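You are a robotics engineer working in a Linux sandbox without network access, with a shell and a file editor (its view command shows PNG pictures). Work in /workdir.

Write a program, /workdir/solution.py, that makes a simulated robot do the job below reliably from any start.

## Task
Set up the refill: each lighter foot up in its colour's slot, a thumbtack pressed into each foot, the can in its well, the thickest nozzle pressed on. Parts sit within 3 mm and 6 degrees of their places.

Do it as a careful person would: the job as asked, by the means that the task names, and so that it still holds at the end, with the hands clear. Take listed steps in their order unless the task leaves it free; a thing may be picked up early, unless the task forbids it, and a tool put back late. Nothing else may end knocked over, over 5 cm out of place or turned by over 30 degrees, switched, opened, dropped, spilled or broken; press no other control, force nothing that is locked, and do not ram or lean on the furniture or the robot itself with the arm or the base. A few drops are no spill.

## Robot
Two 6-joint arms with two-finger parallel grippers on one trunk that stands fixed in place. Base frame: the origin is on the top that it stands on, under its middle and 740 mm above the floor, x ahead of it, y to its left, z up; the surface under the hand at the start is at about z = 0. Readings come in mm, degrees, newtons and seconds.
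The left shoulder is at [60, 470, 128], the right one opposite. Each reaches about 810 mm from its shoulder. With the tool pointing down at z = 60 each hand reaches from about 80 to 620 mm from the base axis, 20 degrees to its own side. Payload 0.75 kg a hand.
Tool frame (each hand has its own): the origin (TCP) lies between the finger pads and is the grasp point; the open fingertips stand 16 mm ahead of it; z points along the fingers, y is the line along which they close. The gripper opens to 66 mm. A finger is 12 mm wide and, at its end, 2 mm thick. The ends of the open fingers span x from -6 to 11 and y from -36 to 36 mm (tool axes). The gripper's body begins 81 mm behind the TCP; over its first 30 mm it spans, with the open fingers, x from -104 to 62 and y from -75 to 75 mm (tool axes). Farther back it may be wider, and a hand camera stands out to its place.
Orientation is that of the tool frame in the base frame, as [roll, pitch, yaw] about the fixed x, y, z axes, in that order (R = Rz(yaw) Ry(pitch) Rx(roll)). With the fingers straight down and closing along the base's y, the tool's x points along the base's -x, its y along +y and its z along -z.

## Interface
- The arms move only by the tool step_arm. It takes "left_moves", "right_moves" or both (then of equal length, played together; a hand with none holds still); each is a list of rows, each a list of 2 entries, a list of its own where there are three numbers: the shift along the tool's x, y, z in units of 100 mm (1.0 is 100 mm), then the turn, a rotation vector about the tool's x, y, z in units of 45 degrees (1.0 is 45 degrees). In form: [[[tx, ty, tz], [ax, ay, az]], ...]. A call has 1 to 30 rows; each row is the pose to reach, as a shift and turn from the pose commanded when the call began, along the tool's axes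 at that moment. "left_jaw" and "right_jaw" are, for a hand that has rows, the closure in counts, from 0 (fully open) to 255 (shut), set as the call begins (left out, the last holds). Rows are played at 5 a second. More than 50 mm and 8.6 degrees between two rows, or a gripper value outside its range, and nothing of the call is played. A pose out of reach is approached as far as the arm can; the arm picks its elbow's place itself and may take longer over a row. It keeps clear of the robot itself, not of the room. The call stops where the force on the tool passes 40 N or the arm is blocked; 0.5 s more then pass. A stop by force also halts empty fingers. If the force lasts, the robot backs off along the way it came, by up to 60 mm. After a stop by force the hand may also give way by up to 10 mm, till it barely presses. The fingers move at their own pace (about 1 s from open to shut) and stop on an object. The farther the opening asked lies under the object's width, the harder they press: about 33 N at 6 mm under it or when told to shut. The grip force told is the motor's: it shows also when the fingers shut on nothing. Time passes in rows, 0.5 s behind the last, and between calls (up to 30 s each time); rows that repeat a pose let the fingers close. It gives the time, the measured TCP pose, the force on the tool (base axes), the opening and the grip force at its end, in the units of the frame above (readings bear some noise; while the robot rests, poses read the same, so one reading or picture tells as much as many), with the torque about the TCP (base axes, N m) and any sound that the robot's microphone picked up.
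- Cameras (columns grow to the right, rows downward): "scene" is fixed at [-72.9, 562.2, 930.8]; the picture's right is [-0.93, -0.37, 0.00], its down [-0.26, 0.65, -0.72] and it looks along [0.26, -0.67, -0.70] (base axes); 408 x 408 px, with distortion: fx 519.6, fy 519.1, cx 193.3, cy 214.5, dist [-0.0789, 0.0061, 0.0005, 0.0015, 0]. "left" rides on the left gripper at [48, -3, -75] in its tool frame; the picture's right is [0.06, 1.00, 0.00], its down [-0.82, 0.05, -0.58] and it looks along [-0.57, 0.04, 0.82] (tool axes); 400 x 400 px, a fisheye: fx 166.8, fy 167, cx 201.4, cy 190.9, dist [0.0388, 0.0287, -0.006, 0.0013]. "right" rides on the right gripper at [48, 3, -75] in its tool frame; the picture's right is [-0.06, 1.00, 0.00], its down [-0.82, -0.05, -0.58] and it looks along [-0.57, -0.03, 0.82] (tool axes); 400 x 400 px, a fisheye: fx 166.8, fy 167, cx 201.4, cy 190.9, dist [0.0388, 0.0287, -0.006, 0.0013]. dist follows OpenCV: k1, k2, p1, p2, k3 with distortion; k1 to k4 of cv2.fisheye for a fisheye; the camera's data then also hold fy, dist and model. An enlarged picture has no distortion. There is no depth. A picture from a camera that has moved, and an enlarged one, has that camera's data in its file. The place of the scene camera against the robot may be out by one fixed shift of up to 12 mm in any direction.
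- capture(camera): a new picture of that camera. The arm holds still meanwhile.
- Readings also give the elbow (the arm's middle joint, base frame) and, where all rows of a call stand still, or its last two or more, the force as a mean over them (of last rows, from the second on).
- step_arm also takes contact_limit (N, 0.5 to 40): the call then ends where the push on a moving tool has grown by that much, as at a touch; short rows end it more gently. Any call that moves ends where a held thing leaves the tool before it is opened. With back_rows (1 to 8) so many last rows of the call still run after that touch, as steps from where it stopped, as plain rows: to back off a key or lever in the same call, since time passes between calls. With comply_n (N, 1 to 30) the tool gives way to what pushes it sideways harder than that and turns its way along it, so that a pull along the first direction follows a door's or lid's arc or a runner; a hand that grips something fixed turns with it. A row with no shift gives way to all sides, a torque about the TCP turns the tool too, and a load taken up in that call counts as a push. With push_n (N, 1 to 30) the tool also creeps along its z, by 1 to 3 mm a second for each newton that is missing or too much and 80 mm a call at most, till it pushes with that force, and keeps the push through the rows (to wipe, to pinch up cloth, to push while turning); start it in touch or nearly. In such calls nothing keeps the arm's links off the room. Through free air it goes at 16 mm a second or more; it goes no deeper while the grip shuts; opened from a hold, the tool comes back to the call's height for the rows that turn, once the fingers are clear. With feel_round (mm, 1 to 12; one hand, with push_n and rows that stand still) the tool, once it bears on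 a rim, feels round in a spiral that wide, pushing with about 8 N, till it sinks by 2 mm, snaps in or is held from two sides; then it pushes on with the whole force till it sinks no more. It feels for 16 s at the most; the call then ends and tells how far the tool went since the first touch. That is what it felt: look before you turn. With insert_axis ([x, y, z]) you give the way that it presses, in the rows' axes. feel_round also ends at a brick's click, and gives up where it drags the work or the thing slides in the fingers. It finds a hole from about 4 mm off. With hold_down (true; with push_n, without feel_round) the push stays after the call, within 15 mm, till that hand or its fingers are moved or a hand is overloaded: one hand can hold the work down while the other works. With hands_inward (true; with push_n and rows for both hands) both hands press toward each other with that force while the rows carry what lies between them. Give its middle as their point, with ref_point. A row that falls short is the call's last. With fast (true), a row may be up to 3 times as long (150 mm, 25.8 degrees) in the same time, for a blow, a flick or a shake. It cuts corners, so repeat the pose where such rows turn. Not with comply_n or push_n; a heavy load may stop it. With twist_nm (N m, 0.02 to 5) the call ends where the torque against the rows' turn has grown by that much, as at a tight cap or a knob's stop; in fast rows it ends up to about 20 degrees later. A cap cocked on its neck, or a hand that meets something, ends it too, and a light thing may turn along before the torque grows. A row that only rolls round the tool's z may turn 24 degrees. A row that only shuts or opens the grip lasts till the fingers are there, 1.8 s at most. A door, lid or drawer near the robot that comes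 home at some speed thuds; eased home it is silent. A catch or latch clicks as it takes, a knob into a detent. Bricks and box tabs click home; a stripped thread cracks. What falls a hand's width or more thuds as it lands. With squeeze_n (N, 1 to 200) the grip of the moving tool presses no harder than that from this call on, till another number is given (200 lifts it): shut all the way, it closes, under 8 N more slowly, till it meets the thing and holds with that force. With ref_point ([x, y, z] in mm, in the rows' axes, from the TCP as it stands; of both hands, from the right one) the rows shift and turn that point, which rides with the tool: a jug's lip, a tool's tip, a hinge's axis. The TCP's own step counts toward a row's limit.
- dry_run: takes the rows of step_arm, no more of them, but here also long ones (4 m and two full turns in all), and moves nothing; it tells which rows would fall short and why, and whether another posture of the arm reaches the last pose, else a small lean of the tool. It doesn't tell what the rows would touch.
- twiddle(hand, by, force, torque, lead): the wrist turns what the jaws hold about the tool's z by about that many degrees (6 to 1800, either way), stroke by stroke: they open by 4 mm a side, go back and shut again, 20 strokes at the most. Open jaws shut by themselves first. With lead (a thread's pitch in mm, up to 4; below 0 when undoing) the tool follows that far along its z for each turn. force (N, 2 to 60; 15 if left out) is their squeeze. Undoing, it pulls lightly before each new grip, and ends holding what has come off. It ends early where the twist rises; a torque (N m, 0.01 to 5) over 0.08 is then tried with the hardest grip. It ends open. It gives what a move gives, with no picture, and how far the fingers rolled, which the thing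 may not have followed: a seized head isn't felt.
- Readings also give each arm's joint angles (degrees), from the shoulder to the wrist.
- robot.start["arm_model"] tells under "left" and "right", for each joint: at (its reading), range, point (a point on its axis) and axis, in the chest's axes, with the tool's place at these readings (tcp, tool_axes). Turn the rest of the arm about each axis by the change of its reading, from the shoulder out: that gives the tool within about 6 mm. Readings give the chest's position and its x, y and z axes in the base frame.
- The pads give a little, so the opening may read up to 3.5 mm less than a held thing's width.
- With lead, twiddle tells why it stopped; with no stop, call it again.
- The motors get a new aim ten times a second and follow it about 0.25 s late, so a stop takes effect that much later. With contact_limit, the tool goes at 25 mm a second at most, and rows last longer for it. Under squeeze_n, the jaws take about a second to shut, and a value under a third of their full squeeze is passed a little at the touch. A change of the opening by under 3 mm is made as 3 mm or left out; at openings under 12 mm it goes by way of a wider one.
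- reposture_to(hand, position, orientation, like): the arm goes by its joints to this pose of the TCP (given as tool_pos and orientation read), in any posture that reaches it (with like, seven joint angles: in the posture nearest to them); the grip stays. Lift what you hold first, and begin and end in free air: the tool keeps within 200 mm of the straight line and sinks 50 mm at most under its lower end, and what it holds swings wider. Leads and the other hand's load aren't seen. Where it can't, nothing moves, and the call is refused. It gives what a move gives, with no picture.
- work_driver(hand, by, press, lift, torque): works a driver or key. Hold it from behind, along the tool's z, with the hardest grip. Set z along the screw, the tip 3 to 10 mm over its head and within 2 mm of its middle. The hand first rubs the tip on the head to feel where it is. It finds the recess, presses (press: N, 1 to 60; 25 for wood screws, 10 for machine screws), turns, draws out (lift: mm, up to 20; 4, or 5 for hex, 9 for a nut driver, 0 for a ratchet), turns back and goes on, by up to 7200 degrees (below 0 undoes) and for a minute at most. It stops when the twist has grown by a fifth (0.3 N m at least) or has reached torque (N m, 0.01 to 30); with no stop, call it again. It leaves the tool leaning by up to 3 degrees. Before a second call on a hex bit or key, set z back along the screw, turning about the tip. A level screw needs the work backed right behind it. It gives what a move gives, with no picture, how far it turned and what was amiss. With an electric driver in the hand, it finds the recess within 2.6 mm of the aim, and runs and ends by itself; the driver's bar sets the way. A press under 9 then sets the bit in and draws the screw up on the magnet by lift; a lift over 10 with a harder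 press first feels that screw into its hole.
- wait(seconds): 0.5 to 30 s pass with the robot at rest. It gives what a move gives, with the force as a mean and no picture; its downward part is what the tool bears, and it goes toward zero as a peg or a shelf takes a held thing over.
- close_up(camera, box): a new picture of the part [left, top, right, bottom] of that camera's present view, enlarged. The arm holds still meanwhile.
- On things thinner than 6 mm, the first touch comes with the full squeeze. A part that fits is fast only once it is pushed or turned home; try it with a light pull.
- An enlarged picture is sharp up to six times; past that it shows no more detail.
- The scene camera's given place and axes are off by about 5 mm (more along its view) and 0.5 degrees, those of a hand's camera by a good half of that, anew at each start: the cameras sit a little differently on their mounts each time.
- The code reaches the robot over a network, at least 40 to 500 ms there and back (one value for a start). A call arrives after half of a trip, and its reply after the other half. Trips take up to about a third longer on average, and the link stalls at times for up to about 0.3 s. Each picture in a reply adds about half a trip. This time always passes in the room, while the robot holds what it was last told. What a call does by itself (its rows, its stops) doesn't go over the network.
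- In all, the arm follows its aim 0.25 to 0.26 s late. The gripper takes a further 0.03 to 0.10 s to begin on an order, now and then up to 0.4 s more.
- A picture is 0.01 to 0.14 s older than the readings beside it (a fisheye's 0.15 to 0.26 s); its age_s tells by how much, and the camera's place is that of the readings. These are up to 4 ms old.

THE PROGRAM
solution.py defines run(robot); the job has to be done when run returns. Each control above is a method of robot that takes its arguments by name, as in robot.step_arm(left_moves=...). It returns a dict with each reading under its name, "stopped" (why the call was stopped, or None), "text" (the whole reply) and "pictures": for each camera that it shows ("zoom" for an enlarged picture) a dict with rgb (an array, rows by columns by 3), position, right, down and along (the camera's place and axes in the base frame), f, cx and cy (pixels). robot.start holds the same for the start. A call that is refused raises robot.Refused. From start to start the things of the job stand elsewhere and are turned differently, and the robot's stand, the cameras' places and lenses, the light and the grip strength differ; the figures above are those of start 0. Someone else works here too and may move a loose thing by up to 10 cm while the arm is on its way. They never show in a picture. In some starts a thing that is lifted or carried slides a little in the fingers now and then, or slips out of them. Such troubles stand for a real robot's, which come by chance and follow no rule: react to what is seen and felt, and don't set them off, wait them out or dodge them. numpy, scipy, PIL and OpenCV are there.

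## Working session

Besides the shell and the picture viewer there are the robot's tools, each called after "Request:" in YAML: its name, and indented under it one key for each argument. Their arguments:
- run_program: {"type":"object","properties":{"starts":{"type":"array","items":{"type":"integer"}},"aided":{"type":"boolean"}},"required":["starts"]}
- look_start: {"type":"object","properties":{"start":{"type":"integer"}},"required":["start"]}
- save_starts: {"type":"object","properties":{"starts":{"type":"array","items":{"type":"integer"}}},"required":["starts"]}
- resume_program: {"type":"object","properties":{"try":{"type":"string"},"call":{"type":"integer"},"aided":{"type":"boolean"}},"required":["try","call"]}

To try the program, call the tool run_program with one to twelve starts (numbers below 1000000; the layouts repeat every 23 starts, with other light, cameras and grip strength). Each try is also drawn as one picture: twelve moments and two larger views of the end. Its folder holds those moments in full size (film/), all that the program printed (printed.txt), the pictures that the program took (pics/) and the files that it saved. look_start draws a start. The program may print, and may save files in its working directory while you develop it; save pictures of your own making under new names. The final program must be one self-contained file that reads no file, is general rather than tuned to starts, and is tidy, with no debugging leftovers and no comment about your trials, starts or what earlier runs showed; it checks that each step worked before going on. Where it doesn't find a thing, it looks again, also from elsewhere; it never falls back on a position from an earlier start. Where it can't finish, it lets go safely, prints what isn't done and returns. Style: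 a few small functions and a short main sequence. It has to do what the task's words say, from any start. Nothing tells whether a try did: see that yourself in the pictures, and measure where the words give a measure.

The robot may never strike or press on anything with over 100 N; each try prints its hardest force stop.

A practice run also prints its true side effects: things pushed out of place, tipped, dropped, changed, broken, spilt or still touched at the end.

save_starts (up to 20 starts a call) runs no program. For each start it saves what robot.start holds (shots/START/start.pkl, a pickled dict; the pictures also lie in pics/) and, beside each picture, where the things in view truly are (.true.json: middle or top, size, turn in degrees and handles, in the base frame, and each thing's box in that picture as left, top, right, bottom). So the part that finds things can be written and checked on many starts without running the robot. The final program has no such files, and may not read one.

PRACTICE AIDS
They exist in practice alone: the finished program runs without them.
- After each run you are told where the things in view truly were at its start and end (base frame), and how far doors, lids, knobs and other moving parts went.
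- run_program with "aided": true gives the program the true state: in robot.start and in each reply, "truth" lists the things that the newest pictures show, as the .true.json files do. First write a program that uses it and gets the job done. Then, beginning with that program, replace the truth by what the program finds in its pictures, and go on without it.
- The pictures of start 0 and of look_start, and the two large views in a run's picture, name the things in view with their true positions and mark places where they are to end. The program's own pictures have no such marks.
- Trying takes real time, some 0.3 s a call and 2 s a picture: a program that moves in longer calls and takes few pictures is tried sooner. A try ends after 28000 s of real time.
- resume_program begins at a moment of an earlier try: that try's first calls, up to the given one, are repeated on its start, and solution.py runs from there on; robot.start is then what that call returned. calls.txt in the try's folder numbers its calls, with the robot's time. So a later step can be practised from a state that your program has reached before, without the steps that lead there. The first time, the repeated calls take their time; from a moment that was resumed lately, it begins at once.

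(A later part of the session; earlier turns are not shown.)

```bash
cd /workdir && cat src/a_base.py src/b_view.py src/c_hand.py
```

```text
import contextlib
import functools
import itertools
from typing import NamedTuple

import cv2
import numpy as np
from scipy.ndimage import binary_fill_holes, gaussian_filter1d, map_coordinates
from scipy.optimize import least_squares
from scipy.spatial.transform import Rotation

X, Y, UP = np.eye(3)


class Trouble(Exception):
    """A step did not work."""


class NoWay(Trouble):
    """A hand has no free way to its goal."""


# ---------------------------------------------------------------- poses (4 x 4; mm, degrees)

def pose(place=(0, 0, 0), turn=(0, 0, 0)):
    result = np.eye(4)
    result[:3, :3] = cv2.Rodrigues(np.radians(np.array(turn, float)))[0]
    result[:3, 3] = place
    return result


def inverse(frame):
    return np.linalg.inv(frame)


def carry(frame, points):
    return np.asarray(points, float) @ frame[:3, :3].T + frame[:3, 3]


def gap(start, goal):
    """Shift and turn (base axes) that lead from one pose to another."""
    turn = Rotation.from_matrix(goal[:3, :3] @ start[:3, :3].T).as_rotvec(degrees=True)
    return np.r_[goal[:3, 3] - start[:3, 3], turn]


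def moved(frame, shift, turn=(0, 0, 0)):
    result = pose(turn=turn) @ frame
    result[:3, 3] = frame[:3, 3] + shift
    return result


def raised(frame, floor):
    return moved(frame, max(0, floor - frame[2, 3]) * UP)


def backed(tool, distance):
    """The tool drawn back, midway between straight up and along its fingers."""
    return moved(tool, distance * (UP - tool[:3, 2]) / 2)


def tool_pose(place, heading=0, lean=0, roll=0):
    """Fingers down, then leaning toward the heading; at roll 0 the camera is on the low side."""
    return pose(place, heading * UP) @ pose(turn=(180 - lean) * Y) @ pose(turn=roll * UP)


def bearing(vector):
    return np.degrees(np.arctan2(vector[1], vector[0]))


def length(vector):
    return np.linalg.norm(vector, axis=-1)


# ---------------------------------------------------------------- pictures

class View:
    """An enlarged picture and the pose of its camera."""

    def __init__(self, picture, camera):
        self.rgb, self.camera, self.covers = picture["rgb"], camera, []  # covers: convex things to be disregarded
        self.lens = np.array([[picture["f"], 0, picture["cx"]], [0, picture["f"], picture["cy"]], [0, 0, 1]])

    def pixels(self, points, camera=None):
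        seen = carry(inverse(self.camera if camera is None else camera), points) @ self.lens.T
        return seen[..., :2] / np.maximum(seen[..., 2:], 1)

    def rays(self, pixels):
        ways = np.insert(np.asarray(pixels, float), 2, 1, -1) @ inverse(self.lens).T @ self.camera[:3, :3].T
        return ways / length(ways)[..., None]

    def on_level(self, pixels, z):
        ways, eye = self.rays(pixels), self.camera[:3, 3]
        return eye + ways * (z - eye[2]) / np.minimum(ways[..., 2:], -1e-3)

    def holds(self, points, margin=2):
        return (np.abs(self.pixels(points) - len(self.rgb) / 2) < len(self.rgb) / 2 - margin).all(-1)

    def in_front(self, piece):
        """So much of a convex piece as is well in front of the camera."""
        def far(points):
            return carry(inverse(self.camera), points)[:, 2] > 20
        return piece if far(piece).all() else skin([piece])[far(skin([piece]))]

    def painted(self, pieces, grow=0):
        image = np.zeros(self.rgb.shape[:2], np.uint8)
        for piece in filter(len, map(self.in_front, pieces)):
            cv2.fillConvexPoly(image, cv2.convexHull((self.pixels(piece) * 16).astype(np.int32)), 1, shift=4)
        return cv2.dilate(image, np.ones((2 * grow + 1,) * 2)) > 0

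    def hidden(self):
        return self.painted(self.covers, 3)

    def shown(self, frame, pairs, hidden=False):
        """Those pairs of points of the frame that are in the picture and not hidden."""
        pairs = pairs[self.holds(carry(frame, pairs[:, 0]), 4)]
        column, row = self.pixels(carry(frame, pairs[:, 0])).round().astype(int).T
        return pairs[~(self.hidden() | hidden)[row, column]]

    def sample(self, pixels):
        return np.stack([map_coordinates(plane, [pixels[..., 1], pixels[..., 0]], float, order=1, mode="nearest")
                         for plane in self.rgb.transpose(2, 0, 1)], -1)


def nearest_edges(view, pixels, normals, reach):
    """The strongest step of colour within reach of each pixel, along its normal."""
    steps = np.arange(-reach - 2, reach + 2.1, 0.5)
    colours = view.sample(pixels[:, None] + normals[:, None] * steps[:, None])
    slope = length(gaussian_filter1d(colours, 1.5, axis=1, order=1))
    best = np.argmax((slope * np.exp(-0.5 * (steps / reach) ** 2))[:, 4:-4], 1) + 4
    before, peak, after = (slope[np.arange(len(best)), best + k] for k in (-1, 0, 1))
    offset = steps[best] + 0.25 * np.clip((before - after) / (before - 2 * peak + after - 1e-9), -1, 1)
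    return pixels + normals * offset[:, None], peak > 2


def softened(misses, slack):
    """Misses as they count in a fit: those far beyond the slack count for little."""
    return slack * np.sign(misses) * np.sqrt(np.log1p((misses / slack) ** 2))


def fit_pose(views, frame, spread, match, reaches):
    """Moves the frame, by about the spread at most, onto what the views show. match(view, frame, reach) gives points
    and a function that tells how far their pixels are off. Of two cameras, the first may shift along its line of sight
    and the second up or down, till they agree. Gives the pose, its covariance and the share of points on their mark."""
    gives = [views[0].camera[:3, 2], UP] if len(views) == 2 else [np.zeros(3)]
    values, spread = np.zeros(8), np.maximum([*spread, 0, 0], 1e-3)

    def placed(v, index):
        return moved(frame, v[:3] - v[6 + index] * gives[index], v[3:6])
    for reach in reaches:
        spread[6:] = 2 if reach < reaches[0] else 1e-3
        matches = [match(view, placed(values, index), reach) for index, view in enumerate(views)]

        def misses(v):
            return np.concatenate([off(views[index].pixels(carry(placed(v, index), points))) for index, (points, off) in enumerate(matches)])
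        fit = least_squares(lambda step: np.r_[softened(misses(values + step * spread), reach / 6), values / spread + step],
                            0 * values, ftol=1e-4, max_nfev=15)
        values = values + fit.x * spread
    hits, doubt = np.abs(misses(values)) < 0.7, inverse(fit.jac.T @ fit.jac) * np.outer(spread, spread)
    for view, give, shift in zip(views, gives, values[6:]):
        view.camera = moved(view.camera, shift * give)
    return moved(frame, values[:3], values[3:6]), doubt[:6, :6], hits.sum() / max(len(hits), 1)


def normals_of(ends):
    normals = (ends[..., 1, :] - ends[..., 0, :])[..., ::-1] * [1, -1]
    return normals / length(normals)[..., None]


def fit_edges(views, frame, spread, outlines, reaches):
    """Moves outlines(view, frame), pairs of points close together on a thing's edges, onto the pictures' edges."""
    def match(view, at, reach):
        pairs = outlines(view, at)
        ends = view.pixels(carry(at, pairs))
        normals = normals_of(ends)
        edges, clear = nearest_edges(view, ends[:, 0], normals, reach)
        clear &= view.holds(carry(at, pairs[:, 0]), reach + 2)
        return pairs[:, 0], lambda pixels: np.where(clear, ((pixels - edges) * normals).sum(1), 1)
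    return fit_pose(views, frame, spread, match, reaches)


def edge_strength(view, pairs):
    """The mean step of colour across the pairs of points."""
    ends = view.pixels(pairs)
    across = normals_of(ends) * max(1.5, 0.5 / view.scale)
    steps = length(view.sample(ends[..., 0, :] + across) - view.sample(ends[..., 0, :] - across))
    return np.minimum(steps, 40).sum(-1) / max(steps.shape[-1], 1)


def polygon_edges(corners, step, closed=True):
    corners = np.array(corners, float)
    pairs = []
    for start, end in zip(corners, np.roll(corners, -1, 0)[:None if closed else -1]):
        count = max(2, int(length(end - start) / step))
        shares = (np.arange(count)[:, None, None] + [[0.5], [0.51]]) / count
        pairs.append(start + shares * (end - start))
    return np.concatenate(pairs)


def rectangle(x, y, z, dx, dy):
    return [(x + a * dx / 2, y + b * dy / 2, z) for a, b in ((-1, -1), (1, -1), (1, 1), (-1, 1))]


# Hue range (degrees) and least saturation, once the table is made grey.
HUES = {"red": (335, 375, 0.5), "yellow": (38, 62, 0.5), "purple": (245, 305, 0.3),
        "blue": (185, 230, 0.3), "green": (80, 175, 0.25), "wood": (12, 39, 0.3)}


def coloured(view, name):
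    hue, saturation, value = cv2.split(cv2.cvtColor((view.rgb / view.grey).astype(np.float32), cv2.COLOR_RGB2HSV))
    low, high, least = HUES[name]
    return ((hue - low) % 360 < high - low) & (saturation > least) & (value > 0.03)


def blobs(view, mask, z, least, most):
    """Outlines, laid on the level z, of the mask's whole patches with an area (mm²) in the range."""
    contours = cv2.findContours(mask.astype(np.uint8), cv2.RETR_EXTERNAL, cv2.CHAIN_APPROX_NONE)[0]
    outlines = [view.on_level(c[:, 0], z) for c in contours if len(c) > 8 and 0 < c.min() and c.max() < len(mask) - 1]
    return [o for o in outlines if least < cv2.contourArea(o[:, :2].astype(np.float32)) < most]


# ---------------------------------------------------------------- arms

JOINTS = [0, 1, 3, 4, 5, 6]
CAMERA_PLACE = {"left": (47.5, -2.9, -75.1), "right": (47.55, 2.85, -75.2)}
# What the readings don't tell: joint zeros, sag under gravity, the camera's seat.
FAULT_SPREAD = np.array([0.5, 1, 1, 3, 3, 3] + [1e-3, 1, 1, 1, 1, 1e-3] + [2.5] * 3 + [0.3] * 3)
PLAY = np.array([0.75, 1.8, 1.05, 1.5, 1.5, 1.8])  # enough to take up each joint's friction
SHOULDER = (60, -470, 0)  # the foot of the right arm
PARKED = {"left": (395, 470, 260), "right": (320, -420, 300)}
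TRAVEL_Z = 190
SIGHT = np.array([-0.2, 0, 0.9797])  # clear of the fingers and near the middle of the lens


def camera_pose(picture):
    result = pose(picture["position"])
    result[:3, :3] = Rotation.from_matrix(np.c_[picture["right"], picture["down"], picture["along"]]).as_matrix()
    return result


class Hand:
    """One arm with its gripper and camera. Its poses are true ones: readings put right by self.faults."""

    def __init__(self, robot, side):
        self.robot, self.side, self.reply, self.sounds = robot, side, robot.start, []
        model = robot.start["arm_model"][side]
        self.zero, self.limits, axes, points = (np.array(model[k])[JOINTS] for k in ("at", "range", "axis", "point"))
        self.axes = axes / length(axes)[:, None]
        self.home = self.read_pose()
        self.points = points + self.home[:3, 3] - model["tcp"]
        self.base, self.grey, self.resting = np.eye(4), None, True
        self.part = self.grasp = self.held = None  # the part that it holds, how it took it, its pose in the tool frame
        self.fisheye = robot.start["pictures"][side]
        self.mount = inverse(self.home) @ camera_pose(self.fisheye)
        self.picture_shift = self.home[:3, :3] @ (self.mount[:3, 3] - CAMERA_PLACE[side])
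        self.mount[:3, 3] = CAMERA_PLACE[side]
        self.faults = np.zeros(len(FAULT_SPREAD))

    def call(self, control, **arguments):
        try:
            self.reply = getattr(self.robot, control)(**arguments)
        except self.robot.Refused as refusal:
            raise Trouble(f"the {self.side} arm refused: {refusal}") from refusal
        self.sounds += [self.reply["heard"]] if self.reply.get("heard") else []
        return self.reply

    def read(self, name):
        return np.array(self.reply[f"{self.side}_{name}"])

    def read_pose(self):
        return pose(self.read("tool_pos"), Rotation.from_euler("xyz", self.read("orientation"), True).as_rotvec(True))

    def joints(self):
        return self.read("joint angles")[JOINTS]

    def chain(self, joints):
        """The tool's pose, and its shift and turn for a degree of each joint."""
        frame, axes, points = np.eye(4), [], []
        for axis, point, angle in zip(self.axes, self.points, joints - self.zero):
            axes.append(frame[:3, :3] @ axis)
            points.append(carry(frame, point))
            frame = frame @ pose(point, axis * angle) @ pose(-point)
        tool = frame @ self.home
        return tool, np.c_[np.radians(np.cross(axes, tool[:3, 3] - points)), axes].T

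    def correction(self, joints, faults=None):
        """Takes a pose as it is read to the true one, both in the robot's base frame."""
        faults = self.faults if faults is None else faults
        tool, rates = self.chain(joints)
        weight = -(rates[2] + np.cross(rates[3:].T, -100 * np.radians(tool[:3, 2]))[:, 2]) / np.radians(300)
        return self.chain(joints + faults[:6] + faults[6:12] * weight)[0] @ inverse(tool)

    def seat(self, faults=None):
        """The camera's true pose in the tool frame."""
        faults = self.faults if faults is None else faults
        return moved(self.mount, faults[12:15], faults[15:])

    def where(self):
        return self.base @ self.correction(self.joints()) @ self.read_pose()

    def solve(self, goal, spare=8):
        """Joint angles that bring the tool to the goal with degrees to spare, wrist and elbow bent; else None."""
        goal = inverse(self.base) @ goal
        wrist = carry(goal, [0, 0, -200]) - self.points[1]
        joints = np.array([bearing(wrist) * self.axes[0, 2], 0, 90, 0, 80, 0])
        for _ in range(40):
            tool, rates = self.chain(joints)
            miss = gap(tool, goal)
            if length(miss) < 0.05:
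                break
            step = np.linalg.solve(rates.T @ rates + 1e-3 * np.eye(6), rates.T @ miss)
            joints += step * min(1, 25 / np.abs(step).max())
        else:
            return None
        if joints[4] < 0:
            joints[3:] = joints[3] + 180, -joints[4], joints[5] + 180
        joints = (joints + 180) % 360 - 180
        lowest = np.maximum(self.limits[:, 0], [-180, -180, 36, -180, 14, -180])
        return joints if np.all((lowest + spare < joints) & (joints < self.limits[:, 1] - spare)) else None

    def reaches(self, goal):
        return all(self.solve(tool) is not None for tool in (goal, raised(goal, TRAVEL_Z)))

    def admits(self, goal):
        """Whether the robot finds that the arm keeps clear of its body at the goal."""
        return "no clear posture" not in self.robot.dry_run(**self.rows([gap(self.where(), goal)]))["text"]

    def rows(self, steps):
        """Shifts and turns (base axes), each counted from where the hand is now, as the robot takes them."""
        axes = (self.base @ self.read_pose())[:3, :3]
        return {f"{self.side}_moves": [[(s[:3] @ axes / 100).tolist(), (s[3:] @ axes / 45).tolist()] for s in steps]}

    def play(self, steps, **options):
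        stopped = self.call("step_arm", **self.rows(steps), **options)["stopped"]
        if stopped and "left the tool" in stopped:
            raise Trouble(f"the {self.side} hand has lost its hold")
        return stopped

    def follow(self, path):
        for first in range(0, len(path), 24):
            here = self.where() if first == 0 else path[first - 1]
            if self.play([gap(here, p) for p in path[first:first + 24]]):
                raise Trouble(f"the {self.side} arm was stopped: {self.reply['stopped']}")

    def move(self, goal, pace=1.0):
        """Goes straight to the goal."""
        here = self.where()
        way = gap(here, goal)
        self.follow([moved(here, s * way[:3], s * way[3:]) for s in eased(way, pace)])

    def route(self, goal, floor):
        """Poses that lead to the goal by the joints, with the tool raised to the floor."""
        start, end = self.joints(), self.solve(goal, 1)
        if end is None:
            raise Trouble(f"the {self.side} arm can't reach {goal[:3, 3].round()}")
        coarse = [self.base @ self.chain(q)[0] for q in np.linspace(start, end, 9)]
        way = sum(np.abs(gap(a, b)) for a, b in zip(coarse, coarse[1:]))
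        ends = gap(coarse[0], self.where()), gap(coarse[-1], goal)
        path = []
        for share in eased(way, 1.0):
            rest = (1 - share) * ends[0] + share * ends[1]
            path.append(raised(moved(self.base @ self.chain(start + share * (end - start))[0], rest[:3], rest[3:]), floor))
        return path

    def cross(self, goal, floor):
        """Rises to the floor and crosses at that height or more, till it is over the goal."""
        if self.where()[2, 3] < floor:
            self.move(raised(self.where(), floor))
        self.follow(self.route(goal, floor))

    def parked(self):
        return self.base @ tool_pose(PARKED[self.side])

    def close_in(self, goal, tolerance, tip=(0, 0, 0), tries=6):
        """Comes down to the goal again and again, every joint moving one way so that its friction is the same
        each time, till the tip (tool frame) is within the tolerance of its place."""
        way = gap(self.where(), goal)
        if length(way[:3]) > 10 or length(way[3:]) > 3:
            self.move(moved(goal, 6 * UP), 0.6)
        rates = self.chain(self.joints())[1]
        back = -rates @ (np.copysign(PLAY, np.linalg.solve(rates, np.r_[-UP, 0, 0, 0]))) + np.r_[4 * UP, 0, 0, 0]
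        for attempt in range(tries):
            way = gap(self.where(), goal) * (1 if attempt < 2 else 0.6)
            self.play([(way + back) * share for share in (0.3, 0.7, 1)]
                      + [way + back * share ** 2 for share in np.linspace(1, 0, 17)])
            miss = carry(goal, tip) - carry(self.where(), tip)
            if length(miss * [1, 1, 0.5]) < tolerance:
                break

    def push(self, goal, force):
        """Goes down to the goal and beyond, till it meets the force or something snaps home. Gives the height left."""
        rest = np.clip(self.read("contact_force")[2], 0, 5)
        for _ in range(40):
            way = gap(self.where(), goal)
            step = np.r_[way[:2] / 2 * (length(way[:2]) > 0.7), np.clip(way[2] / 4, -5, -1.5), 0, 0, 0]
            stopped = self.play([step / 2, step]) or self.reply.get("heard")
            if stopped or self.read("contact_force")[2] - rest > force or gap(self.where(), goal)[2] > 4:
                break
        return -gap(self.where(), goal)[2]

    def ease_off(self):
        """Takes back what it still presses down with."""
        for _ in range(12):
            if self.read("contact_force")[2] < 7:
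                break
            self.play([np.r_[self.read("contact_force")[2] / 8 * UP, 0, 0, 0]] * 2)

    def feel_in(self, goal, force):
        """Feels round for the way in, pushing down with the force. Gives the way left to the goal."""
        self.play([np.zeros(6)] * 5, push_n=force, feel_round=3, insert_axis=(-self.read_pose()[2, :3]).tolist())
        return -gap(self.where(), goal)[2]

    def wait(self, seconds):
        self.call("wait", seconds=seconds)

    def jaws(self, opening):
        if abs(opening - self.read("width")) > 1:
            self.play([np.zeros(6)] * 3, **{f"{self.side}_jaw": int(np.clip(255 * (1 - opening / 66), 0, 255))})

    def grip(self, gently):
        """Shuts the fingers with their whole force, perhaps gently at first."""
        for squeeze in (6, 200)[not gently:]:
            self.play([np.zeros(6)] * 6, squeeze_n=squeeze, **{f"{self.side}_jaw": 255})

    def facing(self, point, distance, tool):
        """The pose, turned like the tool, whose camera has the point at that distance."""
        return moved(tool, point - tool[:3, 3]) @ pose(-distance * SIGHT - self.mount[:3, 3])

    def look(self, point, radius):
        """An enlarged picture of what lies within the radius of the point."""
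        eye, lens = carry(inverse(self.where() @ self.seat()), point), self.fisheye
        angle = np.arctan2(length(eye[:2]), eye[2])
        reach = lens["f"] * angle * np.polyval(np.r_[lens["dist"][::-1], 1], angle ** 2)
        offset = min(reach, 140) * eye[:2] / length(eye[:2])
        widest = (np.sqrt(2 * 180 ** 2 - np.ptp(np.abs(offset)) ** 2) - np.abs(offset).sum()) / 2
        half = np.clip(lens["f"] * np.arctan2(radius, length(eye)), 25, widest)
        middle = offset + [lens["cx"], lens["cy"]]
        picture = self.robot.close_up(camera=self.side, box=np.r_[middle - half, middle + half].tolist())["pictures"]["zoom"]
        read = moved(camera_pose(picture), -self.picture_shift) @ inverse(self.mount)
        view = View(picture, self.base @ self.correction(self.joints()) @ read @ self.seat())
        view.joints, view.read, view.scale = self.joints(), read, length(eye) / picture["f"]
        view.grey = table_grey(view) if self.grey is None else self.grey
        view.covers = [carry(self.where(), finger) for finger in fingers(self.read("width"))]
        return view


def eased(way, pace):
    """Shares of a way, row by row, that start and end gently."""
    rows = int(2 + max(length(way[:3]) / 24, length(way[3:]) / 4.5) / pace)
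    return (1 - np.cos(np.pi * np.arange(1, rows + 1) / rows)) / 2
```

```bash
cd /workdir && cat src/d_rack.py src/e_shape.py src/f_room.py
```

```text
# ---------------------------------------------------------------- the rack, and calibration on it
# From here on the origin lies on the table under the rack's middle, x away from the robot, y to the left.

RACK_TOP, RACK_FLOOR = 36, 6
PATCH_X, SLOT_X, SLOT_YS, WELL = -22, 6, (-10, 40, 90), (0, -75)
COLOURS = ("red", "yellow", "purple")
PATCH_EDGES = np.concatenate([polygon_edges(rectangle(PATCH_X, y, RACK_TOP + 0.5, 18, 28), 3) for y in SLOT_YS])
RACK_EDGES = np.concatenate([PATCH_EDGES, polygon_edges(rectangle(-0.1, 0, RACK_TOP, 71.7, 229.5), 5),
                             polygon_edges(rectangle(-110.1, 0, 14, 29.8, 249.6), 8)])


def table_grey(view):
    pixels = view.rgb.reshape(-1, 3).astype(float)
    dull = (np.ptp(pixels, axis=1) < 0.35 * pixels.max(1)) & (pixels.max(1) > 60)
    return np.median(pixels[dull], 0)


def patch_rows(view):
    """Poses of the rack that would explain three coloured patches in a row."""
    spots = [[o.mean(0) for o in blobs(view, coloured(view, c), RACK_TOP, 280, 750)] for c in COLOURS]
    for row in itertools.product(*spots):
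        left, middle, right = sorted(row, key=lambda spot: -spot[1])
        if abs(length(left - right) - 100) < 14 and length(left + right - 2 * middle) < 10:
            yield pose(middle, (bearing(left - right) - 90) * UP) @ pose((-PATCH_X, -SLOT_YS[1], -RACK_TOP))


def sight_rack(view, guesses):
    """The rack's pose as this view has it, with a weight for its six values; None if it isn't seen well."""
    best, best_share = None, 0.6
    for rack in guesses:
        for edges, tilt, reaches in ((PATCH_EDGES, 0.7, (8, 6, 4)), (RACK_EDGES, 4, (8, 6, 4, 3, 2))):
            rack, doubt, share = fit_edges([view], rack, [20, 20, 20, tilt, tilt, 4], lambda *_: edges, reaches)
        if share > best_share:
            doubt += np.diag([0.25, 0.25, 0.25, 0.05, 0.05, 0.05]) ** 2
            best, best_share = (rack, inverse(np.linalg.cholesky(doubt))), share
    return best


def calibrate(hand, sightings):
    """Finds the arm's faults and its base's pose that agree best with its sightings of the rack."""
    spread = np.r_[FAULT_SPREAD, 50, 50, 0.5, 1]

    def base(v):
        return pose(v[-4:-1], v[-1] * UP)

    def misses(v):
        faults = v[:-4]
        return [weight @ gap(np.eye(4), base(v) @ hand.correction(view.joints, faults) @ view.read @ hand.seat(faults) @ seen)
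                for view, seen, weight in sightings]
    usual = np.r_[0 * hand.faults, hand.base[:2, 3], 0, 0]
    now = np.r_[hand.faults, hand.base[:3, 3], bearing(hand.base[:, 0])]
    values = least_squares(lambda v: np.r_[np.ravel(misses(v)), (v - usual) / spread], now,
                           x_scale=spread, loss="soft_l1", f_scale=2, ftol=1e-4).x
    hand.faults, hand.base = values[:-4], base(values)


def slot_colours(views):
    """The colours of the patches beside the slots."""
    shown = {(colour, y): sum(np.sum(coloured(view, colour) & view.painted([rectangle(PATCH_X, y, RACK_TOP, 14, 24)])) for view in views)
             for colour in COLOURS for y in SLOT_YS}
    return max(itertools.permutations(COLOURS), key=lambda order: sum(shown[pair] for pair in zip(order, SLOT_YS)))


FIRST_LOOK = (330, -170, 0)  # the middle of the bench in the robot's frame: the first, wide looks for the rack go here
# Heading, lean, roll and distance of the looks at the rack.
RACK_LOOKS = {
    "right": [(0, -10, 0, 290), (0, 0, 60, 290), (0, 0, 100, 280), (45, 20, 130, 290), (60, 40, 60, 300),
              (60, 20, 0, 270), (90, 25, -40, 280), (45, 20, -120, 280), (0, 0, -50, 280), (-30, 25, -30, 280),
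              (-60, 20, 30, 280), (0, 15, 0, 260), (0, 38, 0, 300)],
    "left": [(-80, 35, 0, 310), (-80, 40, 60, 320), (-50, 35, 0, 310), (-40, 45, 40, 350), (-80, 35, -60, 310),
             (-90, 45, 0, 340), (-80, 50, -130, 330), (-110, 45, 0, 360)]}


def learn_arm(hand):
    """Looks at the rack from many sides and calibrates the arm on it."""
    middle, sightings = np.array([-30, 0, 30]), []
    for heading, lean, roll, distance in RACK_LOOKS[hand.side]:
        goal = hand.facing(middle, distance, tool_pose(middle, heading, lean, roll))
        if not hand.reaches(goal):
            continue
        hand.cross(goal, TRAVEL_Z)
        hand.wait(1)
        view = hand.look(middle, 130 if sightings else 220)
        found = sight_rack(view, [np.eye(4), *patch_rows(view)])
        if found:
            sightings.append((view, inverse(view.camera) @ found[0], found[1]))
            calibrate(hand, sightings)
    if len(sightings) < 4:
        raise Trouble(f"the {hand.side} hand doesn't see the rack")
    hand.grey = np.median([view.grey for view, _, _ in sightings], 0)


# ---------------------------------------------------------------- shapes, and fitting them to pictures
# A shape is a list of convex pieces. A part's z points up once it is in its place.

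def turned(*pieces, flat=1.0):
    """A solid of revolution from pieces of (height, radius), flattened along x."""
    angles = np.linspace(0, 2 * np.pi, 32, endpoint=False)
    return [np.concatenate([np.c_[flat * r * np.cos(angles), r * np.sin(angles), np.full(32, z)] for z, r in piece])
            for piece in pieces]


def block(low, high):
    return np.array(list(itertools.product(*zip(low, high))), float)


LIGHTER = turned([(0, 12.0), (-1, 12.4), (-70, 12.4)], flat=0.555)
TACK = turned([(0, 4.45), (0.8, 4.45), (2.3, 3.6), (3.7, 2.3)], [(3.7, 2.3), (9.8, 2)],
              [(9.8, 2), (10.4, 3), (11.4, 3.65), (12.1, 3.65), (12.9, 3.2), (13.1, 1.5)])
PIN = turned([(0, 0.55), (-7.6, 0.55), (-9, 0.05)])
NOZZLE = turned([(0, 3.7), (0.6, 3.8), (3.2, 3.65), (4.6, 2.65)], [(4.6, 2.65), (10.8, 2.55), (13, 1.7)])
CAN = turned([(-125.3, 19.3), (-12.6, 19.3)])
CAN_TOP = turned([(-12.6, 19.6), (-9.5, 19.6)], [(-9.5, 17.5), (-2.3, 12.5)], [(-2.3, 13.55), (0, 13.55)], [(0, 1.4), (12.1, 1.4)])
ON_TABLE = (10, 10, 0, 0, 0, 30)  # the spread of a thing that can only slide and turn on its support


def silhouette(view, frame, shape, bare=()):
    """Pairs of points close together on the shape's outline, as far as the view shows it beside the bare pieces."""
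    hulls = [piece[cv2.convexHull(view.pixels(carry(frame, piece)).astype(np.float32), returnPoints=False)[:, 0]] for piece in shape]
    pairs = np.concatenate([polygon_edges(hull, np.ptp(hull, axis=0).max() / 30) for hull in hulls])
    inner = cv2.erode(view.painted([carry(frame, piece) for piece in shape]).astype(np.uint8), np.ones((5, 5))) > 0
    return view.shown(frame, pairs, inner | view.painted([carry(frame, piece) for piece in bare], 1))


def fit_masks(views, masks, kind, frame, spread):
    """Moves the outline of the kind's coloured part onto the masks' outlines."""
    fields = {view: np.subtract(*(cv2.distanceTransform(side.astype(np.uint8), cv2.DIST_L2, 5).clip(0, 400) for side in (~mask, mask)))
              for view, mask in zip(views, masks)}

    def match(view, at, _):
        return (silhouette(view, at, kind.shape, kind.bare)[:, 0],
                lambda pixels: map_coordinates(fields[view], pixels.T[::-1], float, 1, "nearest") / 8)
    return fit_pose(views, frame, spread, match, (15, 6, 2.2, 1.1))[0]


def dark_outline(view, kind, frame):
    """The share of the kind's outline along which the view is darker inside than outside."""
    ends = view.pixels(carry(frame, silhouette(view, frame, kind.shape)))
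    outside, inside = (view.sample(ends[:, 0] + side * normals_of(ends) * max(1.5, 0.7 / view.scale)).mean(-1) + 1 for side in (1, -1))
    return np.sum(outside > 1.25 * inside) / max(len(ends), 20)


def agreement(views, masks, kind, frame):
    """How well the kind's coloured part in this frame agrees with the masks (0 to 1).
    Highlights leave gaps in the black nozzle's mask, so its outline counts as well."""
    shared, joint = 0, 1
    pieces, bare = ([carry(frame, piece) for piece in shape] for shape in (kind.shape, kind.bare))
    for view, mask in zip(views, masks):
        inside, near, shown = view.painted(pieces), view.painted(pieces, 12), ~(view.hidden() | view.painted(bare))
        shared += np.sum(inside & mask & shown)
        joint += np.sum((inside | mask & near) & shown)
    outline = np.mean([dark_outline(view, kind, frame) for view in views]) if kind is NOZZLES else 0
    return max(shared / joint, (shared / joint + outline) / 2)


def fit_silhouette(views, kind, frame, spread, reaches):
    """Moves the kind's outline onto the edges in the views."""
    return fit_edges(views, frame, spread, lambda view, at: silhouette(view, at, kind.shape + kind.bare), reaches)[0]


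def find_pin(views, masks, kind, frame):
    """Fits a held thumbtack to the first view, tipped in several ways, and slides it along that view's ray
    till its pin lies on a thin streak in the second."""
    (front, side), fits = views, []
    for tip in (0, -17, 17, -32, 32):
        guess = fit_masks([front], masks, kind, frame @ pose(6.5 * UP, tip * Y) @ pose(-6.5 * UP), (1.5, 1, 1.5, 1.5, 1.5, 0))
        ray = guess[:3, 3] - front.camera[:3, 3]
        shifts = np.arange(-6, 6, 0.15)[:, None] * ray / length(ray)
        pins = carry(guess, np.linspace(-7.5, -3, 14)[:, None] * UP) + shifts[:, None]
        left, middle, right = (side.sample(side.pixels(pins + across * side.camera[:3, 0])) for across in (-1, 0, 1))
        streak = gaussian_filter1d(np.percentile(np.sqrt(((middle - left) * (middle - right)).sum(-1).clip(0)), 35, axis=1), 2)
        guess = moved(guess, shifts[np.argmax(streak)] * (streak.max() > 8))
        fits.append((agreement(views, masks, kind, guess) + min(streak.max(), 25) / 300 - 0.03 * (tip != 0), guess))
    return max(fits, key=lambda fit: fit[0])[1]


def mask_of(view, colour):
    """Where the view shows the colour, without specks and without the holes that highlights and labels leave."""
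    if colour == "black":
        value = cv2.GaussianBlur((view.rgb / view.grey).max(2), (0, 0), 0.8)
        around = cv2.morphologyEx(value, cv2.MORPH_CLOSE, np.ones((max(21, int(10 / view.scale) | 1),) * 2))
        mask = value < np.clip(0.45 * around, 0.24, 0.45)
    else:
        mask = cv2.morphologyEx(coloured(view, colour).astype(np.uint8), cv2.MORPH_CLOSE, np.ones((3, 3))) > 0
    mask = cv2.morphologyEx((mask & ~view.hidden()).astype(np.uint8), cv2.MORPH_OPEN, np.ones((3, 3)))
    if colour == "blue" and mask.any():
        cv2.fillConvexPoly(mask, cv2.convexHull(cv2.findNonZero(mask)), 1)
    return binary_fill_holes(mask)


def lying(place, heading, dip=0):
    """A part on its side, with its lower end toward the heading and raised by dip."""
    return pose(place, heading * UP) @ pose(turn=-(90 + dip) * Y) @ pose(turn=180 * UP)


def can_edges(view, frame):
    """The rims and the stem of the can's top, as far as they face this view."""
    front = bearing(carry(inverse(frame), view.camera[:3, 3]))
    rims = []
    for radius, z, span in ((19.6, -9.5, 90), (17.5, -9.5, 90), (19.6, -12.6, 55), (13.55, 0, 175),
                            (10.9, 0, 175), (13.55, -2.3, 55), (4.85, 0, 100), (1.4, 12.1, 160)):
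        angles = np.radians(front + np.linspace(-span, span, 8 + int(radius * span / 90)))[:, None] + [0, 0.01]
        rims.append(np.stack([radius * np.cos(angles), radius * np.sin(angles), np.full(angles.shape, z)], -1))
    sides = [carry(pose(turn=front * UP), polygon_edges([(0, y, 1.7), (0, y, 10.7)], 1.2, False)) for y in (1.4, -1.4)]
    return view.shown(frame, np.concatenate(rims + sides))


def fit_can(views, frame, spread):
    """Searches round the frame for the can's top, each view at its own best height.
    Gives its pose and the share of its rims that is on an edge."""
    shifts = np.stack(np.meshgrid(*(np.arange(-2 * reach, 2 * reach + 0.5) for reach in spread[:3]), indexing="ij"), -1)
    strengths = [edge_strength(view, carry(frame, can_edges(view, frame)) + shifts[..., None, None, :]) - 0.02 * length(shifts)
                 for view in views]
    best = np.unravel_index(np.argmax(sum(strength.max(2) for strength in strengths)), shifts.shape[:2])
    found = [shifts[best][np.argmax(strength[best])] for strength in strengths]
    views[-1].camera = moved(views[-1].camera, found[0] - found[-1])
    return fit_edges(views, moved(frame, found[0]), (*spread[:3], 0, 0, 0), can_edges, (5, 3, 2, 2))[::2]


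# ---------------------------------------------------------------- room to move

class Box:
    """An obstacle: a box in a frame, with rounded edges."""

    def __init__(self, low, high, frame=np.eye(4), rounding=0):
        self.corners, self.rounding = carry(frame, block(low, high)), rounding
        self.into = inverse(frame @ pose(np.add(low, high) / 2))
        self.half = np.subtract(high, low) / 2 - rounding

    def distance(self, points):
        beyond = np.abs(carry(self.into, points)) - self.half
        return length(np.maximum(beyond, 0)) + np.minimum(beyond.max(-1), 0) - self.rounding


TABLE = Box((-900, -900, -99), (900, 900, -5))
RACK = [Box((-36, -115, -20), (36, 115, RACK_TOP)), Box((-125, -125, -20), (-95, 125, 14))]  # its block, its strip for the nozzles
BRACKETS = Box((-10, -134, -20), (10, 134, 2))
OTHER_NOZZLES = Box((-115, -110, 0), (-105, -20, 28))
NEXT_BENCH = [Box((-250, 395, -20), (400, 900, 175)), Box((140, 270, -20), (400, 900, 270))]
ANYWHERE = Box((-330, -400, -20), (140, 330, 145))  # where the can may stand while it hasn't been found
OPEN_AIR = {"right": (-90, -60, 220), "left": (-90, 260, 220)}
GRIPPER_BODY = [block((-40, -76, -105), (30, 76, -75)), block((30, -22, -97), (62, 22, -73)),
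                block((-104, -25, -120), (-40, 25, -88)), block((-118, -25, -140), (-40, 25, -120)),
                block((-38, -38, -240), (38, 38, -105))]


def post(frame, radius, height):
    """An eight-sided post."""
    return [Box((-radius, -0.42 * radius, -20), (radius, 0.42 * radius, height), frame @ pose(turn=turn * UP))
            for turn in (0, 45, 90, 135)]


def fingers(opening):
    """The two fingers in the tool frame."""
    finger = np.array([(x, y, z) for z, xs, ys in ((16.7, (-1.2, 8.9), (0, 1.4)), (-25, (-21, 20), (3.8, 23)),
                                                   (-50, (-28, 28), (6, 28))) for x in xs for y in ys])
    return [(finger + opening / 2 * Y) * [1, side, 1] for side in (1, -1)]


def skin(pieces, shares=(0, 0.05, 0.12, 0.22, 0.35, 0.5, 0.67, 0.84, 1)):
    """Points along the lines between each piece's corners."""
    lines = np.array([pair for piece in pieces for pair in itertools.combinations(piece, 2)])
    return np.concatenate([lines[:, 0] + share * (lines[:, 1] - lines[:, 0]) for share in shares])


@functools.cache
def gripper(opening):
    tips = [finger[first:first + 8] for finger in fingers(opening) for first in (0, 4)]
    return np.unique(skin(tips + GRIPPER_BODY).round(1), axis=0)


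def room(tool, points, obstacles):
    """The room that points of the tool frame have, less a margin that grows with the distance from the fingertips."""
    margins = 0.08 * length(points - [4, 0, 12])
    points = carry(tool, points)
    return min((box.distance(points) - margins).min() for box in obstacles)


def in_well(points):
    return length(points[..., :2] - WELL) < 23


def in_sight(eye, point, obstacles):
    ray = np.linspace(eye, point, 60)[:-2]
    blocked = np.any([box.distance(ray) < 0 for box in obstacles], 0)
    return not np.any(blocked & ~(in_well(point) & (length(ray[:, :2] - point[:2]) < 6)))


def best_floor(hand, goal, obstacles, points):
    """The lowest height at which the hand can cross to the goal with ease, and the room that it then has."""
    rooms = {}
    for floor in range(70, 340, 30):
        if floor > TRAVEL_Z and any(hand.solve(raised(end, floor), -5) is None for end in (hand.where(), goal)):
            break
        path = hand.route(goal, floor)
        rooms[floor] = min(room(tool, points, obstacles) for tool in path[::2] + path[-1:])
        if rooms[floor] > 15:
            break
    return max(rooms.items(), key=lambda item: item[1])


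def travel(hand, goal, obstacles, points):
    """Goes up, across and down to the goal. Where there is no room to turn on the way, it turns in the open."""
    stops = [goal]
    if best_floor(hand, goal, obstacles, points)[1] < min(8, room(goal, points, obstacles) - 1):
        detour = [moved(tool, OPEN_AIR[hand.side] - tool[:3, 3]) for tool in (hand.where(), goal)]
        stops = [stop for stop in detour if hand.solve(stop) is not None] + stops
    for stop in stops:
        floor, spare = best_floor(hand, stop, obstacles, points)
        if spare < -3:
            raise NoWay(f"the {hand.side} hand has no free way to {stop[:3, 3].round()}")
        hand.cross(stop, floor)
    hand.move(goal)


def viewpoint(hand, point, distance, obstacles, slant):
    """A free pose from which the hand's camera sees the point, about so many degrees from straight above."""
    here, points = hand.where(), gripper(66)
    goals = [hand.facing(point, distance, tool_pose(point, heading, lean, roll)) for heading in range(0, 360, 30)
             for lean in (0, 12, 25, 40) for roll in (0, 90, 180, 270) if lean or not roll]

    def cost(goal):
        return abs(np.degrees(np.arccos(-goal[2, :3] @ SIGHT)) - slant) + 0.1 * length(gap(here, goal)[3:])
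    for goal in sorted(goals, key=cost):
        if (in_sight(carry(goal, hand.mount[:3, 3]), point, obstacles) and room(goal, points, obstacles) > 15
                and hand.reaches(goal)):
            return goal
    return None
```

```bash
cd /workdir && cat src/g_find.py src/h_bench.py
```

```text
# ---------------------------------------------------------------- the parts, and finding them in a picture

class Kind(NamedTuple):
    name: str
    shape: list  # its coloured part
    bare: list  # its other pieces
    ends: tuple  # lowest and highest z of all of it
    half: tuple  # half its size along x and y
    rest: tuple  # lying: the height of its origin, and how far its lower end is raised (degrees)
    metal: tuple  # the z range of its metal end
    leans: tuple  # how far the tool leans to pick it up standing, the best first
    grip: float  # the z at which it is gripped
    widths: tuple  # what the opening reads when it is held
    entry: float  # how deep it goes into its place
    leeway: float  # how exactly it has to be aimed
    swivel: float  # how far it may turn in the fingers
    near: float  # the distance for a close look


LIGHTERS = Kind("lighter", LIGHTER, [], (-81, 0), (6.9, 12.4), (6.9, 0), (-80, -72), (), -16, (20, 27), 30, 0.9, 12, 190)
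TACKS = Kind("thumbtack", TACK, PIN, (-9, 13.1), (4.5, 4.5), (4.45, 4), (), (), 7.5, (2.5, 9.5), 9, 0.6, 12, 150)
NOZZLES = Kind("nozzle", NOZZLE, [], (0, 13), (3.8, 3.8), (3.8, 11), (), (0, 15, 30, 42), 10.5, (2, 8), 6, 0.4, 0.2, 150)
CANS = Kind("can", CAN, CAN_TOP, (-127.3, 12.1), (19.6, 19.6), (19.6, 0), (-5, 10), (0, 20), -26, (34, 41), 30, 0.8, 12, 260)


class Part:
    """A part that belongs at a place in the frame of its base: another part, or else the rack."""

    def __init__(self, kind, colour, place, base=None):
        self.kind, self.colour, self.place, self.base = kind, colour, place, base
        self.frame, self.hints, self.laid_at = None, [], []  # where it is, where it may be, where it has been laid
        self.seated, self.done, self.tries = False, False, 0

    @property
    def name(self):
        return f"{self.colour} {self.kind.name}" + (f" on the {self.base.name}" if self.base else "")

    def goal(self):
        return pose(carry(self.base.frame, self.place) if self.base else self.place)

    def middle(self, frame=None):
        return carry(self.frame if frame is None else frame, np.mean(self.kind.ends) * UP)

    def centre(self, frame):
        """The middle of its coloured part."""
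        heights = np.vstack(self.kind.shape)[:, 2]
        return carry(frame, (heights.min() + heights.max()) / 2 * UP)

    def level(self, frame):
        """The height of what it rests on."""
        return frame[2, 3] + self.kind.ends[0] if standing(frame) else carry(frame, np.vstack(self.kind.shape))[:, 2].min()

    def box(self, frame=None, grow=0):
        half, (low, high) = np.add(self.kind.half, grow), self.kind.ends
        return Box((*-half, low - grow), (*half, high + grow), self.frame if frame is None else frame, 0.5 * half[0])


def standing(frame):
    return frame[2, 2] > 0.7


def level_under(view, pixel):
    """The height of the surface that the view shows at the pixel."""
    if in_well(view.on_level(pixel, RACK_TOP)):
        return RACK_FLOOR
    for box in (*RACK, BRACKETS):
        top = box.corners[:, 2].max()
        if box.distance(view.on_level(pixel, top + 4) - 5 * UP) < 0:
            return top
    return 0


def metal_end(view, kind, frame):
    """How busy the picture is where the part's metal end would be."""
    grid = np.array([(kind.half[0] * np.sign(frame[2, 0]) / 2, y, z)
                     for y in np.linspace(-0.8, 0.8, 12) * kind.half[1] for z in np.linspace(*kind.metal, 6)])
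    return length(np.diff(view.sample(view.pixels(carry(frame, grid))).reshape(12, 6, 3), axis=0)).mean()


def fit_patch(view, mask, kind, frame, spread=ON_TABLE):
    frame = fit_masks([view], [mask], kind, frame, spread)
    return frame, agreement([view], [mask], kind, frame)


def fit_outline(view, mask, kind, pixels):
    """The pose in which a part of that kind best explains a patch of the mask, with its score."""
    level, (height, dip) = level_under(view, pixels.mean(0)), kind.rest
    outline = view.on_level(pixels, level + height)
    centre, along = outline.mean(0), np.linalg.svd(outline - outline.mean(0), full_matrices=False)[2][0]
    middle = np.mean([extreme(np.vstack(kind.shape)[:, 2]) for extreme in (min, max)])
    guesses = [lying(centre, bearing(way), dip) @ pose(-middle * UP) for way in (along, -along)]
    fits = [fit_patch(view, mask, kind, moved(guess, (level + height - guess[2, 3]) * UP)) for guess in guesses]
    fits = [max(fits, key=lambda fit: metal_end(view, kind, fit[0]) if kind.metal else fit[1])]
    if kind.leans or kind is TACKS:  # it may stand; a thumbtack on its head
        turn, above = (180, kind.ends[1] - middle) if kind is TACKS else (0, middle - kind.ends[0])
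        guess = pose(view.on_level(pixels.mean(0), level + above), turn * X) @ pose(-middle * UP)
        fits.append(fit_patch(view, mask, kind, guess, (above, above, 0, 0, 0, 0)))
    return max(fits, key=lambda fit: fit[1])


def spot(view, part):
    """Poses, each with its score, in which the view may show the part."""
    kind, mask = part.kind, mask_of(view, part.colour)
    if kind is CANS:
        return [fit_outline(view, mask, kind, np.argwhere(mask)[:, ::-1])] if mask.sum() > 200 else []
    area = np.ptp(np.vstack(kind.shape)[:, 2]) * 2 * kind.half[1]
    return [fit_outline(view, mask, kind, view.pixels(outline)) for outline in blobs(view, mask, kind.half[0], 0.15 * area, 2.5 * area)]


def leaflet_box(frame, half_width):
    """The leaflet, which leans back from its lower edge at the frame."""
    return Box((0, -half_width, 0), (120, half_width, 300), frame @ pose(turn=27 * Y))


def find_leaflet(views):
    """The leaflet's lower edge is the long straight step from the table up to its brighter paper."""
    xs, ys = np.arange(45, 260, 2.0), np.arange(-420, 360, 10.0)
    points = np.stack(np.meshgrid(xs, ys, [0], indexing="ij"), -1)[:, :, 0]
    total, count = np.zeros((2, *points.shape[:2]))
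    for view in views:
        hidden = cv2.remap(view.painted(view.covers, 10).astype(np.uint8), view.pixels(points).astype(np.float32), None, 0)
        seen = view.holds(points, 6) & (hidden == 0)
        far, near = (view.sample(view.pixels(points + 3 * side * X)).mean(-1) + 1 for side in (1, -1))
        total += seen * np.clip(np.log(far / near), -0.3, 0.3)
        count += seen
    steps, edges = total / np.maximum(count, 1), []
    for x, turn in itertools.product(xs, range(-25, 26)):
        line = x - ys * np.tan(np.radians(turn))
        sums = np.convolve(map_coordinates(steps, [(line - xs[0]) / 2, range(len(ys))], order=1), np.ones(42), "same")
        edges.append((sums.max(), line[sums.argmax()], ys[sums.argmax()] - 5, turn))
    strength, x, y, turn = max(edges)
    return leaflet_box(pose((x - 2, y, 0), turn * UP), 222) if strength > 4 else None


def find_clutter(views, known):
    """Boxes round the wooden things that don't belong to the job."""
    boxes = []
    for view in views:
        for outline in blobs(view, mask_of(view, "wood") & ~view.painted([box.corners for box in known], 6), 12, 2100, 20000):
            middle, size, turn = cv2.minAreaRect(outline[:, :2].astype(np.float32))
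            half = np.divide(size, 2)
            boxes.append(Box((*-half, -20), (*half, 38), pose((*middle, 0), turn * UP)))
    return boxes


# ---------------------------------------------------------------- the bench, and what lies where on it

STATIONS = [(*WELL, 45)] + [(x, y, 45) for row, y in enumerate((-250, -90, 70, 230)) for x in (55, -95, -245)[::(-1) ** row]]
SURVEYS = [((0, 0, 0), 0), ((-50, 60, 0), 15), ((40, -60, 0), 30)]  # shift of the stations, slant of the looks
SLOTS = Box((-10, -30, 0), (22, 110, 60))
HOLES = [SLOTS, Box((-21, -96, 0), (21, -54, 30))]  # their shadows look like the nozzle


class Bench:
    """The two hands, the parts of the job and all else that is in their way."""

    def __init__(self, robot):
        self.right, self.left = Hand(robot, "right"), Hand(robot, "left")
        self.lighters = [Part(LIGHTERS, colour, (SLOT_X, y, RACK_FLOOR + 81)) for colour, y in zip(COLOURS, SLOT_YS)]
        self.tacks = [Part(TACKS, "green", (0, 0, 0), lighter) for lighter in self.lighters]
        self.can = Part(CANS, "blue", (*WELL, RACK_FLOOR + 127.3))
        self.nozzle = Part(NOZZLES, "black", (0, 0, 6.7), self.can)
        self.parts = [*self.lighters, *self.tacks, self.can, self.nozzle]
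        self.furniture, self.leaflet = [OTHER_NOZZLES, *NEXT_BENCH], None
        self.missed = []  # tool poses in which a grasp has failed

    def obstacles(self, *but):
        return [TABLE, *RACK, *self.furniture, self.leaflet or leaflet_box(pose(60 * X), 260),
                *(part.box() for part in self.parts if part.frame is not None and part not in but)]

    def go(self, hand, goal):
        """Brings the hand, and the part that it may hold, to the goal."""
        part, points = hand.part, gripper(float(hand.read("width")))
        if part:
            points = np.r_[points, skin([part.box(hand.held).corners])]
        hand.resting = False
        travel(hand, goal, self.obstacles(part) + [ANYWHERE] * (self.can.frame is None), points)

    def rest(self, hand):
        if not hand.resting:
            self.go(hand, hand.parked())
            hand.resting = True

    def use(self, hand):
        """Takes the other hand out of this one's way."""
        self.rest(self.left if hand is self.right else self.right)

    def look(self, point, distance, radius, slant=0):
        """A picture of the point by the handier hand; None if neither gets there."""
        for hand in (self.right, self.left)[::1 if point[1] < 170 else -1]:
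            goal = viewpoint(hand, point, distance, self.obstacles(), slant)
            if goal is not None:
                self.use(hand)
                hand.jaws(66)
                with contextlib.suppress(NoWay):
                    self.go(hand, goal)
                    hand.wait(1)
                    return hand.look(point, radius)
        return None

    def sightings(self, part, views):
        """Where the views may show the part, each pose with its score, the likeliest first."""
        others = [other for other in self.parts if other.frame is not None and other is not part]
        for view in views:
            view.covers += [self.leaflet.corners] + [other.box(grow=3 * (part.kind in (other.kind, NOZZLES))).corners
                                                     for other in others if other.seated]
        taken = [*self.furniture[1:], *(other.box(grow=4 * (part.kind is NOZZLES)) for other in others)]
        taken += HOLES * (part.kind is NOZZLES)
        fits = [fit for view in views for fit in spot(view, part)
                if all(box.distance(part.middle(fit[0])) > 0 for box in taken)]
        return sorted(fits, key=lambda fit: -fit[1])


def survey(bench, shift, slant):
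    """Looks over the whole bench and notes for each loose part where it may be."""
    loose = [part for part in (bench.can, *bench.lighters, *bench.tacks, bench.nozzle) if not part.seated]
    for part in loose:
        part.frame = None
    views = [view for view in (bench.look(np.add(station, shift), 270, 130, slant) for station in STATIONS) if view]
    if bench.leaflet is None:
        bench.leaflet = find_leaflet(views) or leaflet_box(pose(120 * X), 260)
        bench.furniture += find_clutter(views, (bench.leaflet, *RACK))
        for lighter, colour in zip(bench.lighters, slot_colours(views)):
            lighter.colour = colour
    for part in loose:
        part.hints = []
        for frame, score in bench.sightings(part, views):
            if (score > 0.4 or part.kind is CANS) and all(length(part.middle(frame) - part.middle(h)) > 15 for h in part.hints):
                part.hints.append(frame)
        if part.kind is CANS:
            confirm(bench, part)
        elif part.hints:
            part.frame = part.hints[0]


def refit(views, part, frame, spread):
    """The part's pose near the frame, and how well it is seen."""
    kind = part.kind
    if kind is CANS and standing(frame):
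        frame, share = fit_can(views, frame, spread)
        if spread[4] > 1:
            frame = fit_edges(views, frame, spread, lambda view, at: np.r_[can_edges(view, at), silhouette(view, at, CAN, CAN_TOP)], (10, 8, 6, 4, 3))[0]
        return frame, share + 0.25
    masks = [mask_of(view, part.colour) for view in views]
    if kind is TACKS and len(views) == 2 and not part.seated:
        frame = find_pin(views, masks, kind, frame)
    else:
        frame = fit_masks(views, masks, kind, frame, spread)
    if len(views) == 2:
        frame = fit_silhouette(views, kind, frame, spread, (6, 4, 3, 2))
    return frame, agreement(views, masks, kind, frame)


def close_look(bench, part, frame):
    """The part as a close look at the frame shows it, with its score."""
    kind = part.kind
    view = bench.look(part.middle(frame), kind.near + 20, 30 + np.ptp(kind.ends) / 2, 35 * (kind is CANS and standing(frame)))
    return (bench.sightings(part, [view] if view else []) + [(frame, 0)])[0]


def confirm(bench, part):
    """Takes close looks at the places where the part may be, till one of them shows it."""
    while part.hints:
        hint, part.frame = part.hints.pop(0), None
        frame, score = close_look(bench, part, hint)
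        if score > 0.4 and (length(part.middle(frame) - part.middle(hint)) > 25 or standing(frame) != standing(hint)):
            frame, score = close_look(bench, part, frame)
        if part.kind is CANS and score > 0.4 and standing(frame):
            view = bench.look(frame[:3, 3], 190, 45, 25)
            frame, score = refit([view], part, frame, (10, 10, 0, 0, 0, 0)) if view else (frame, 0)
        if score > (0.5 if in_well(part.middle(frame)) else 0.66):
            part.frame, part.hints = frame, [frame]
            return True
    part.frame = None
    return False


def find(bench, part):
    for shift, slant in SURVEYS:
        if confirm(bench, part):
            return
        survey(bench, shift, slant)
    if not confirm(bench, part):
        part.tries += 3
        raise Trouble(f"the {part.name} is nowhere to be seen")
```

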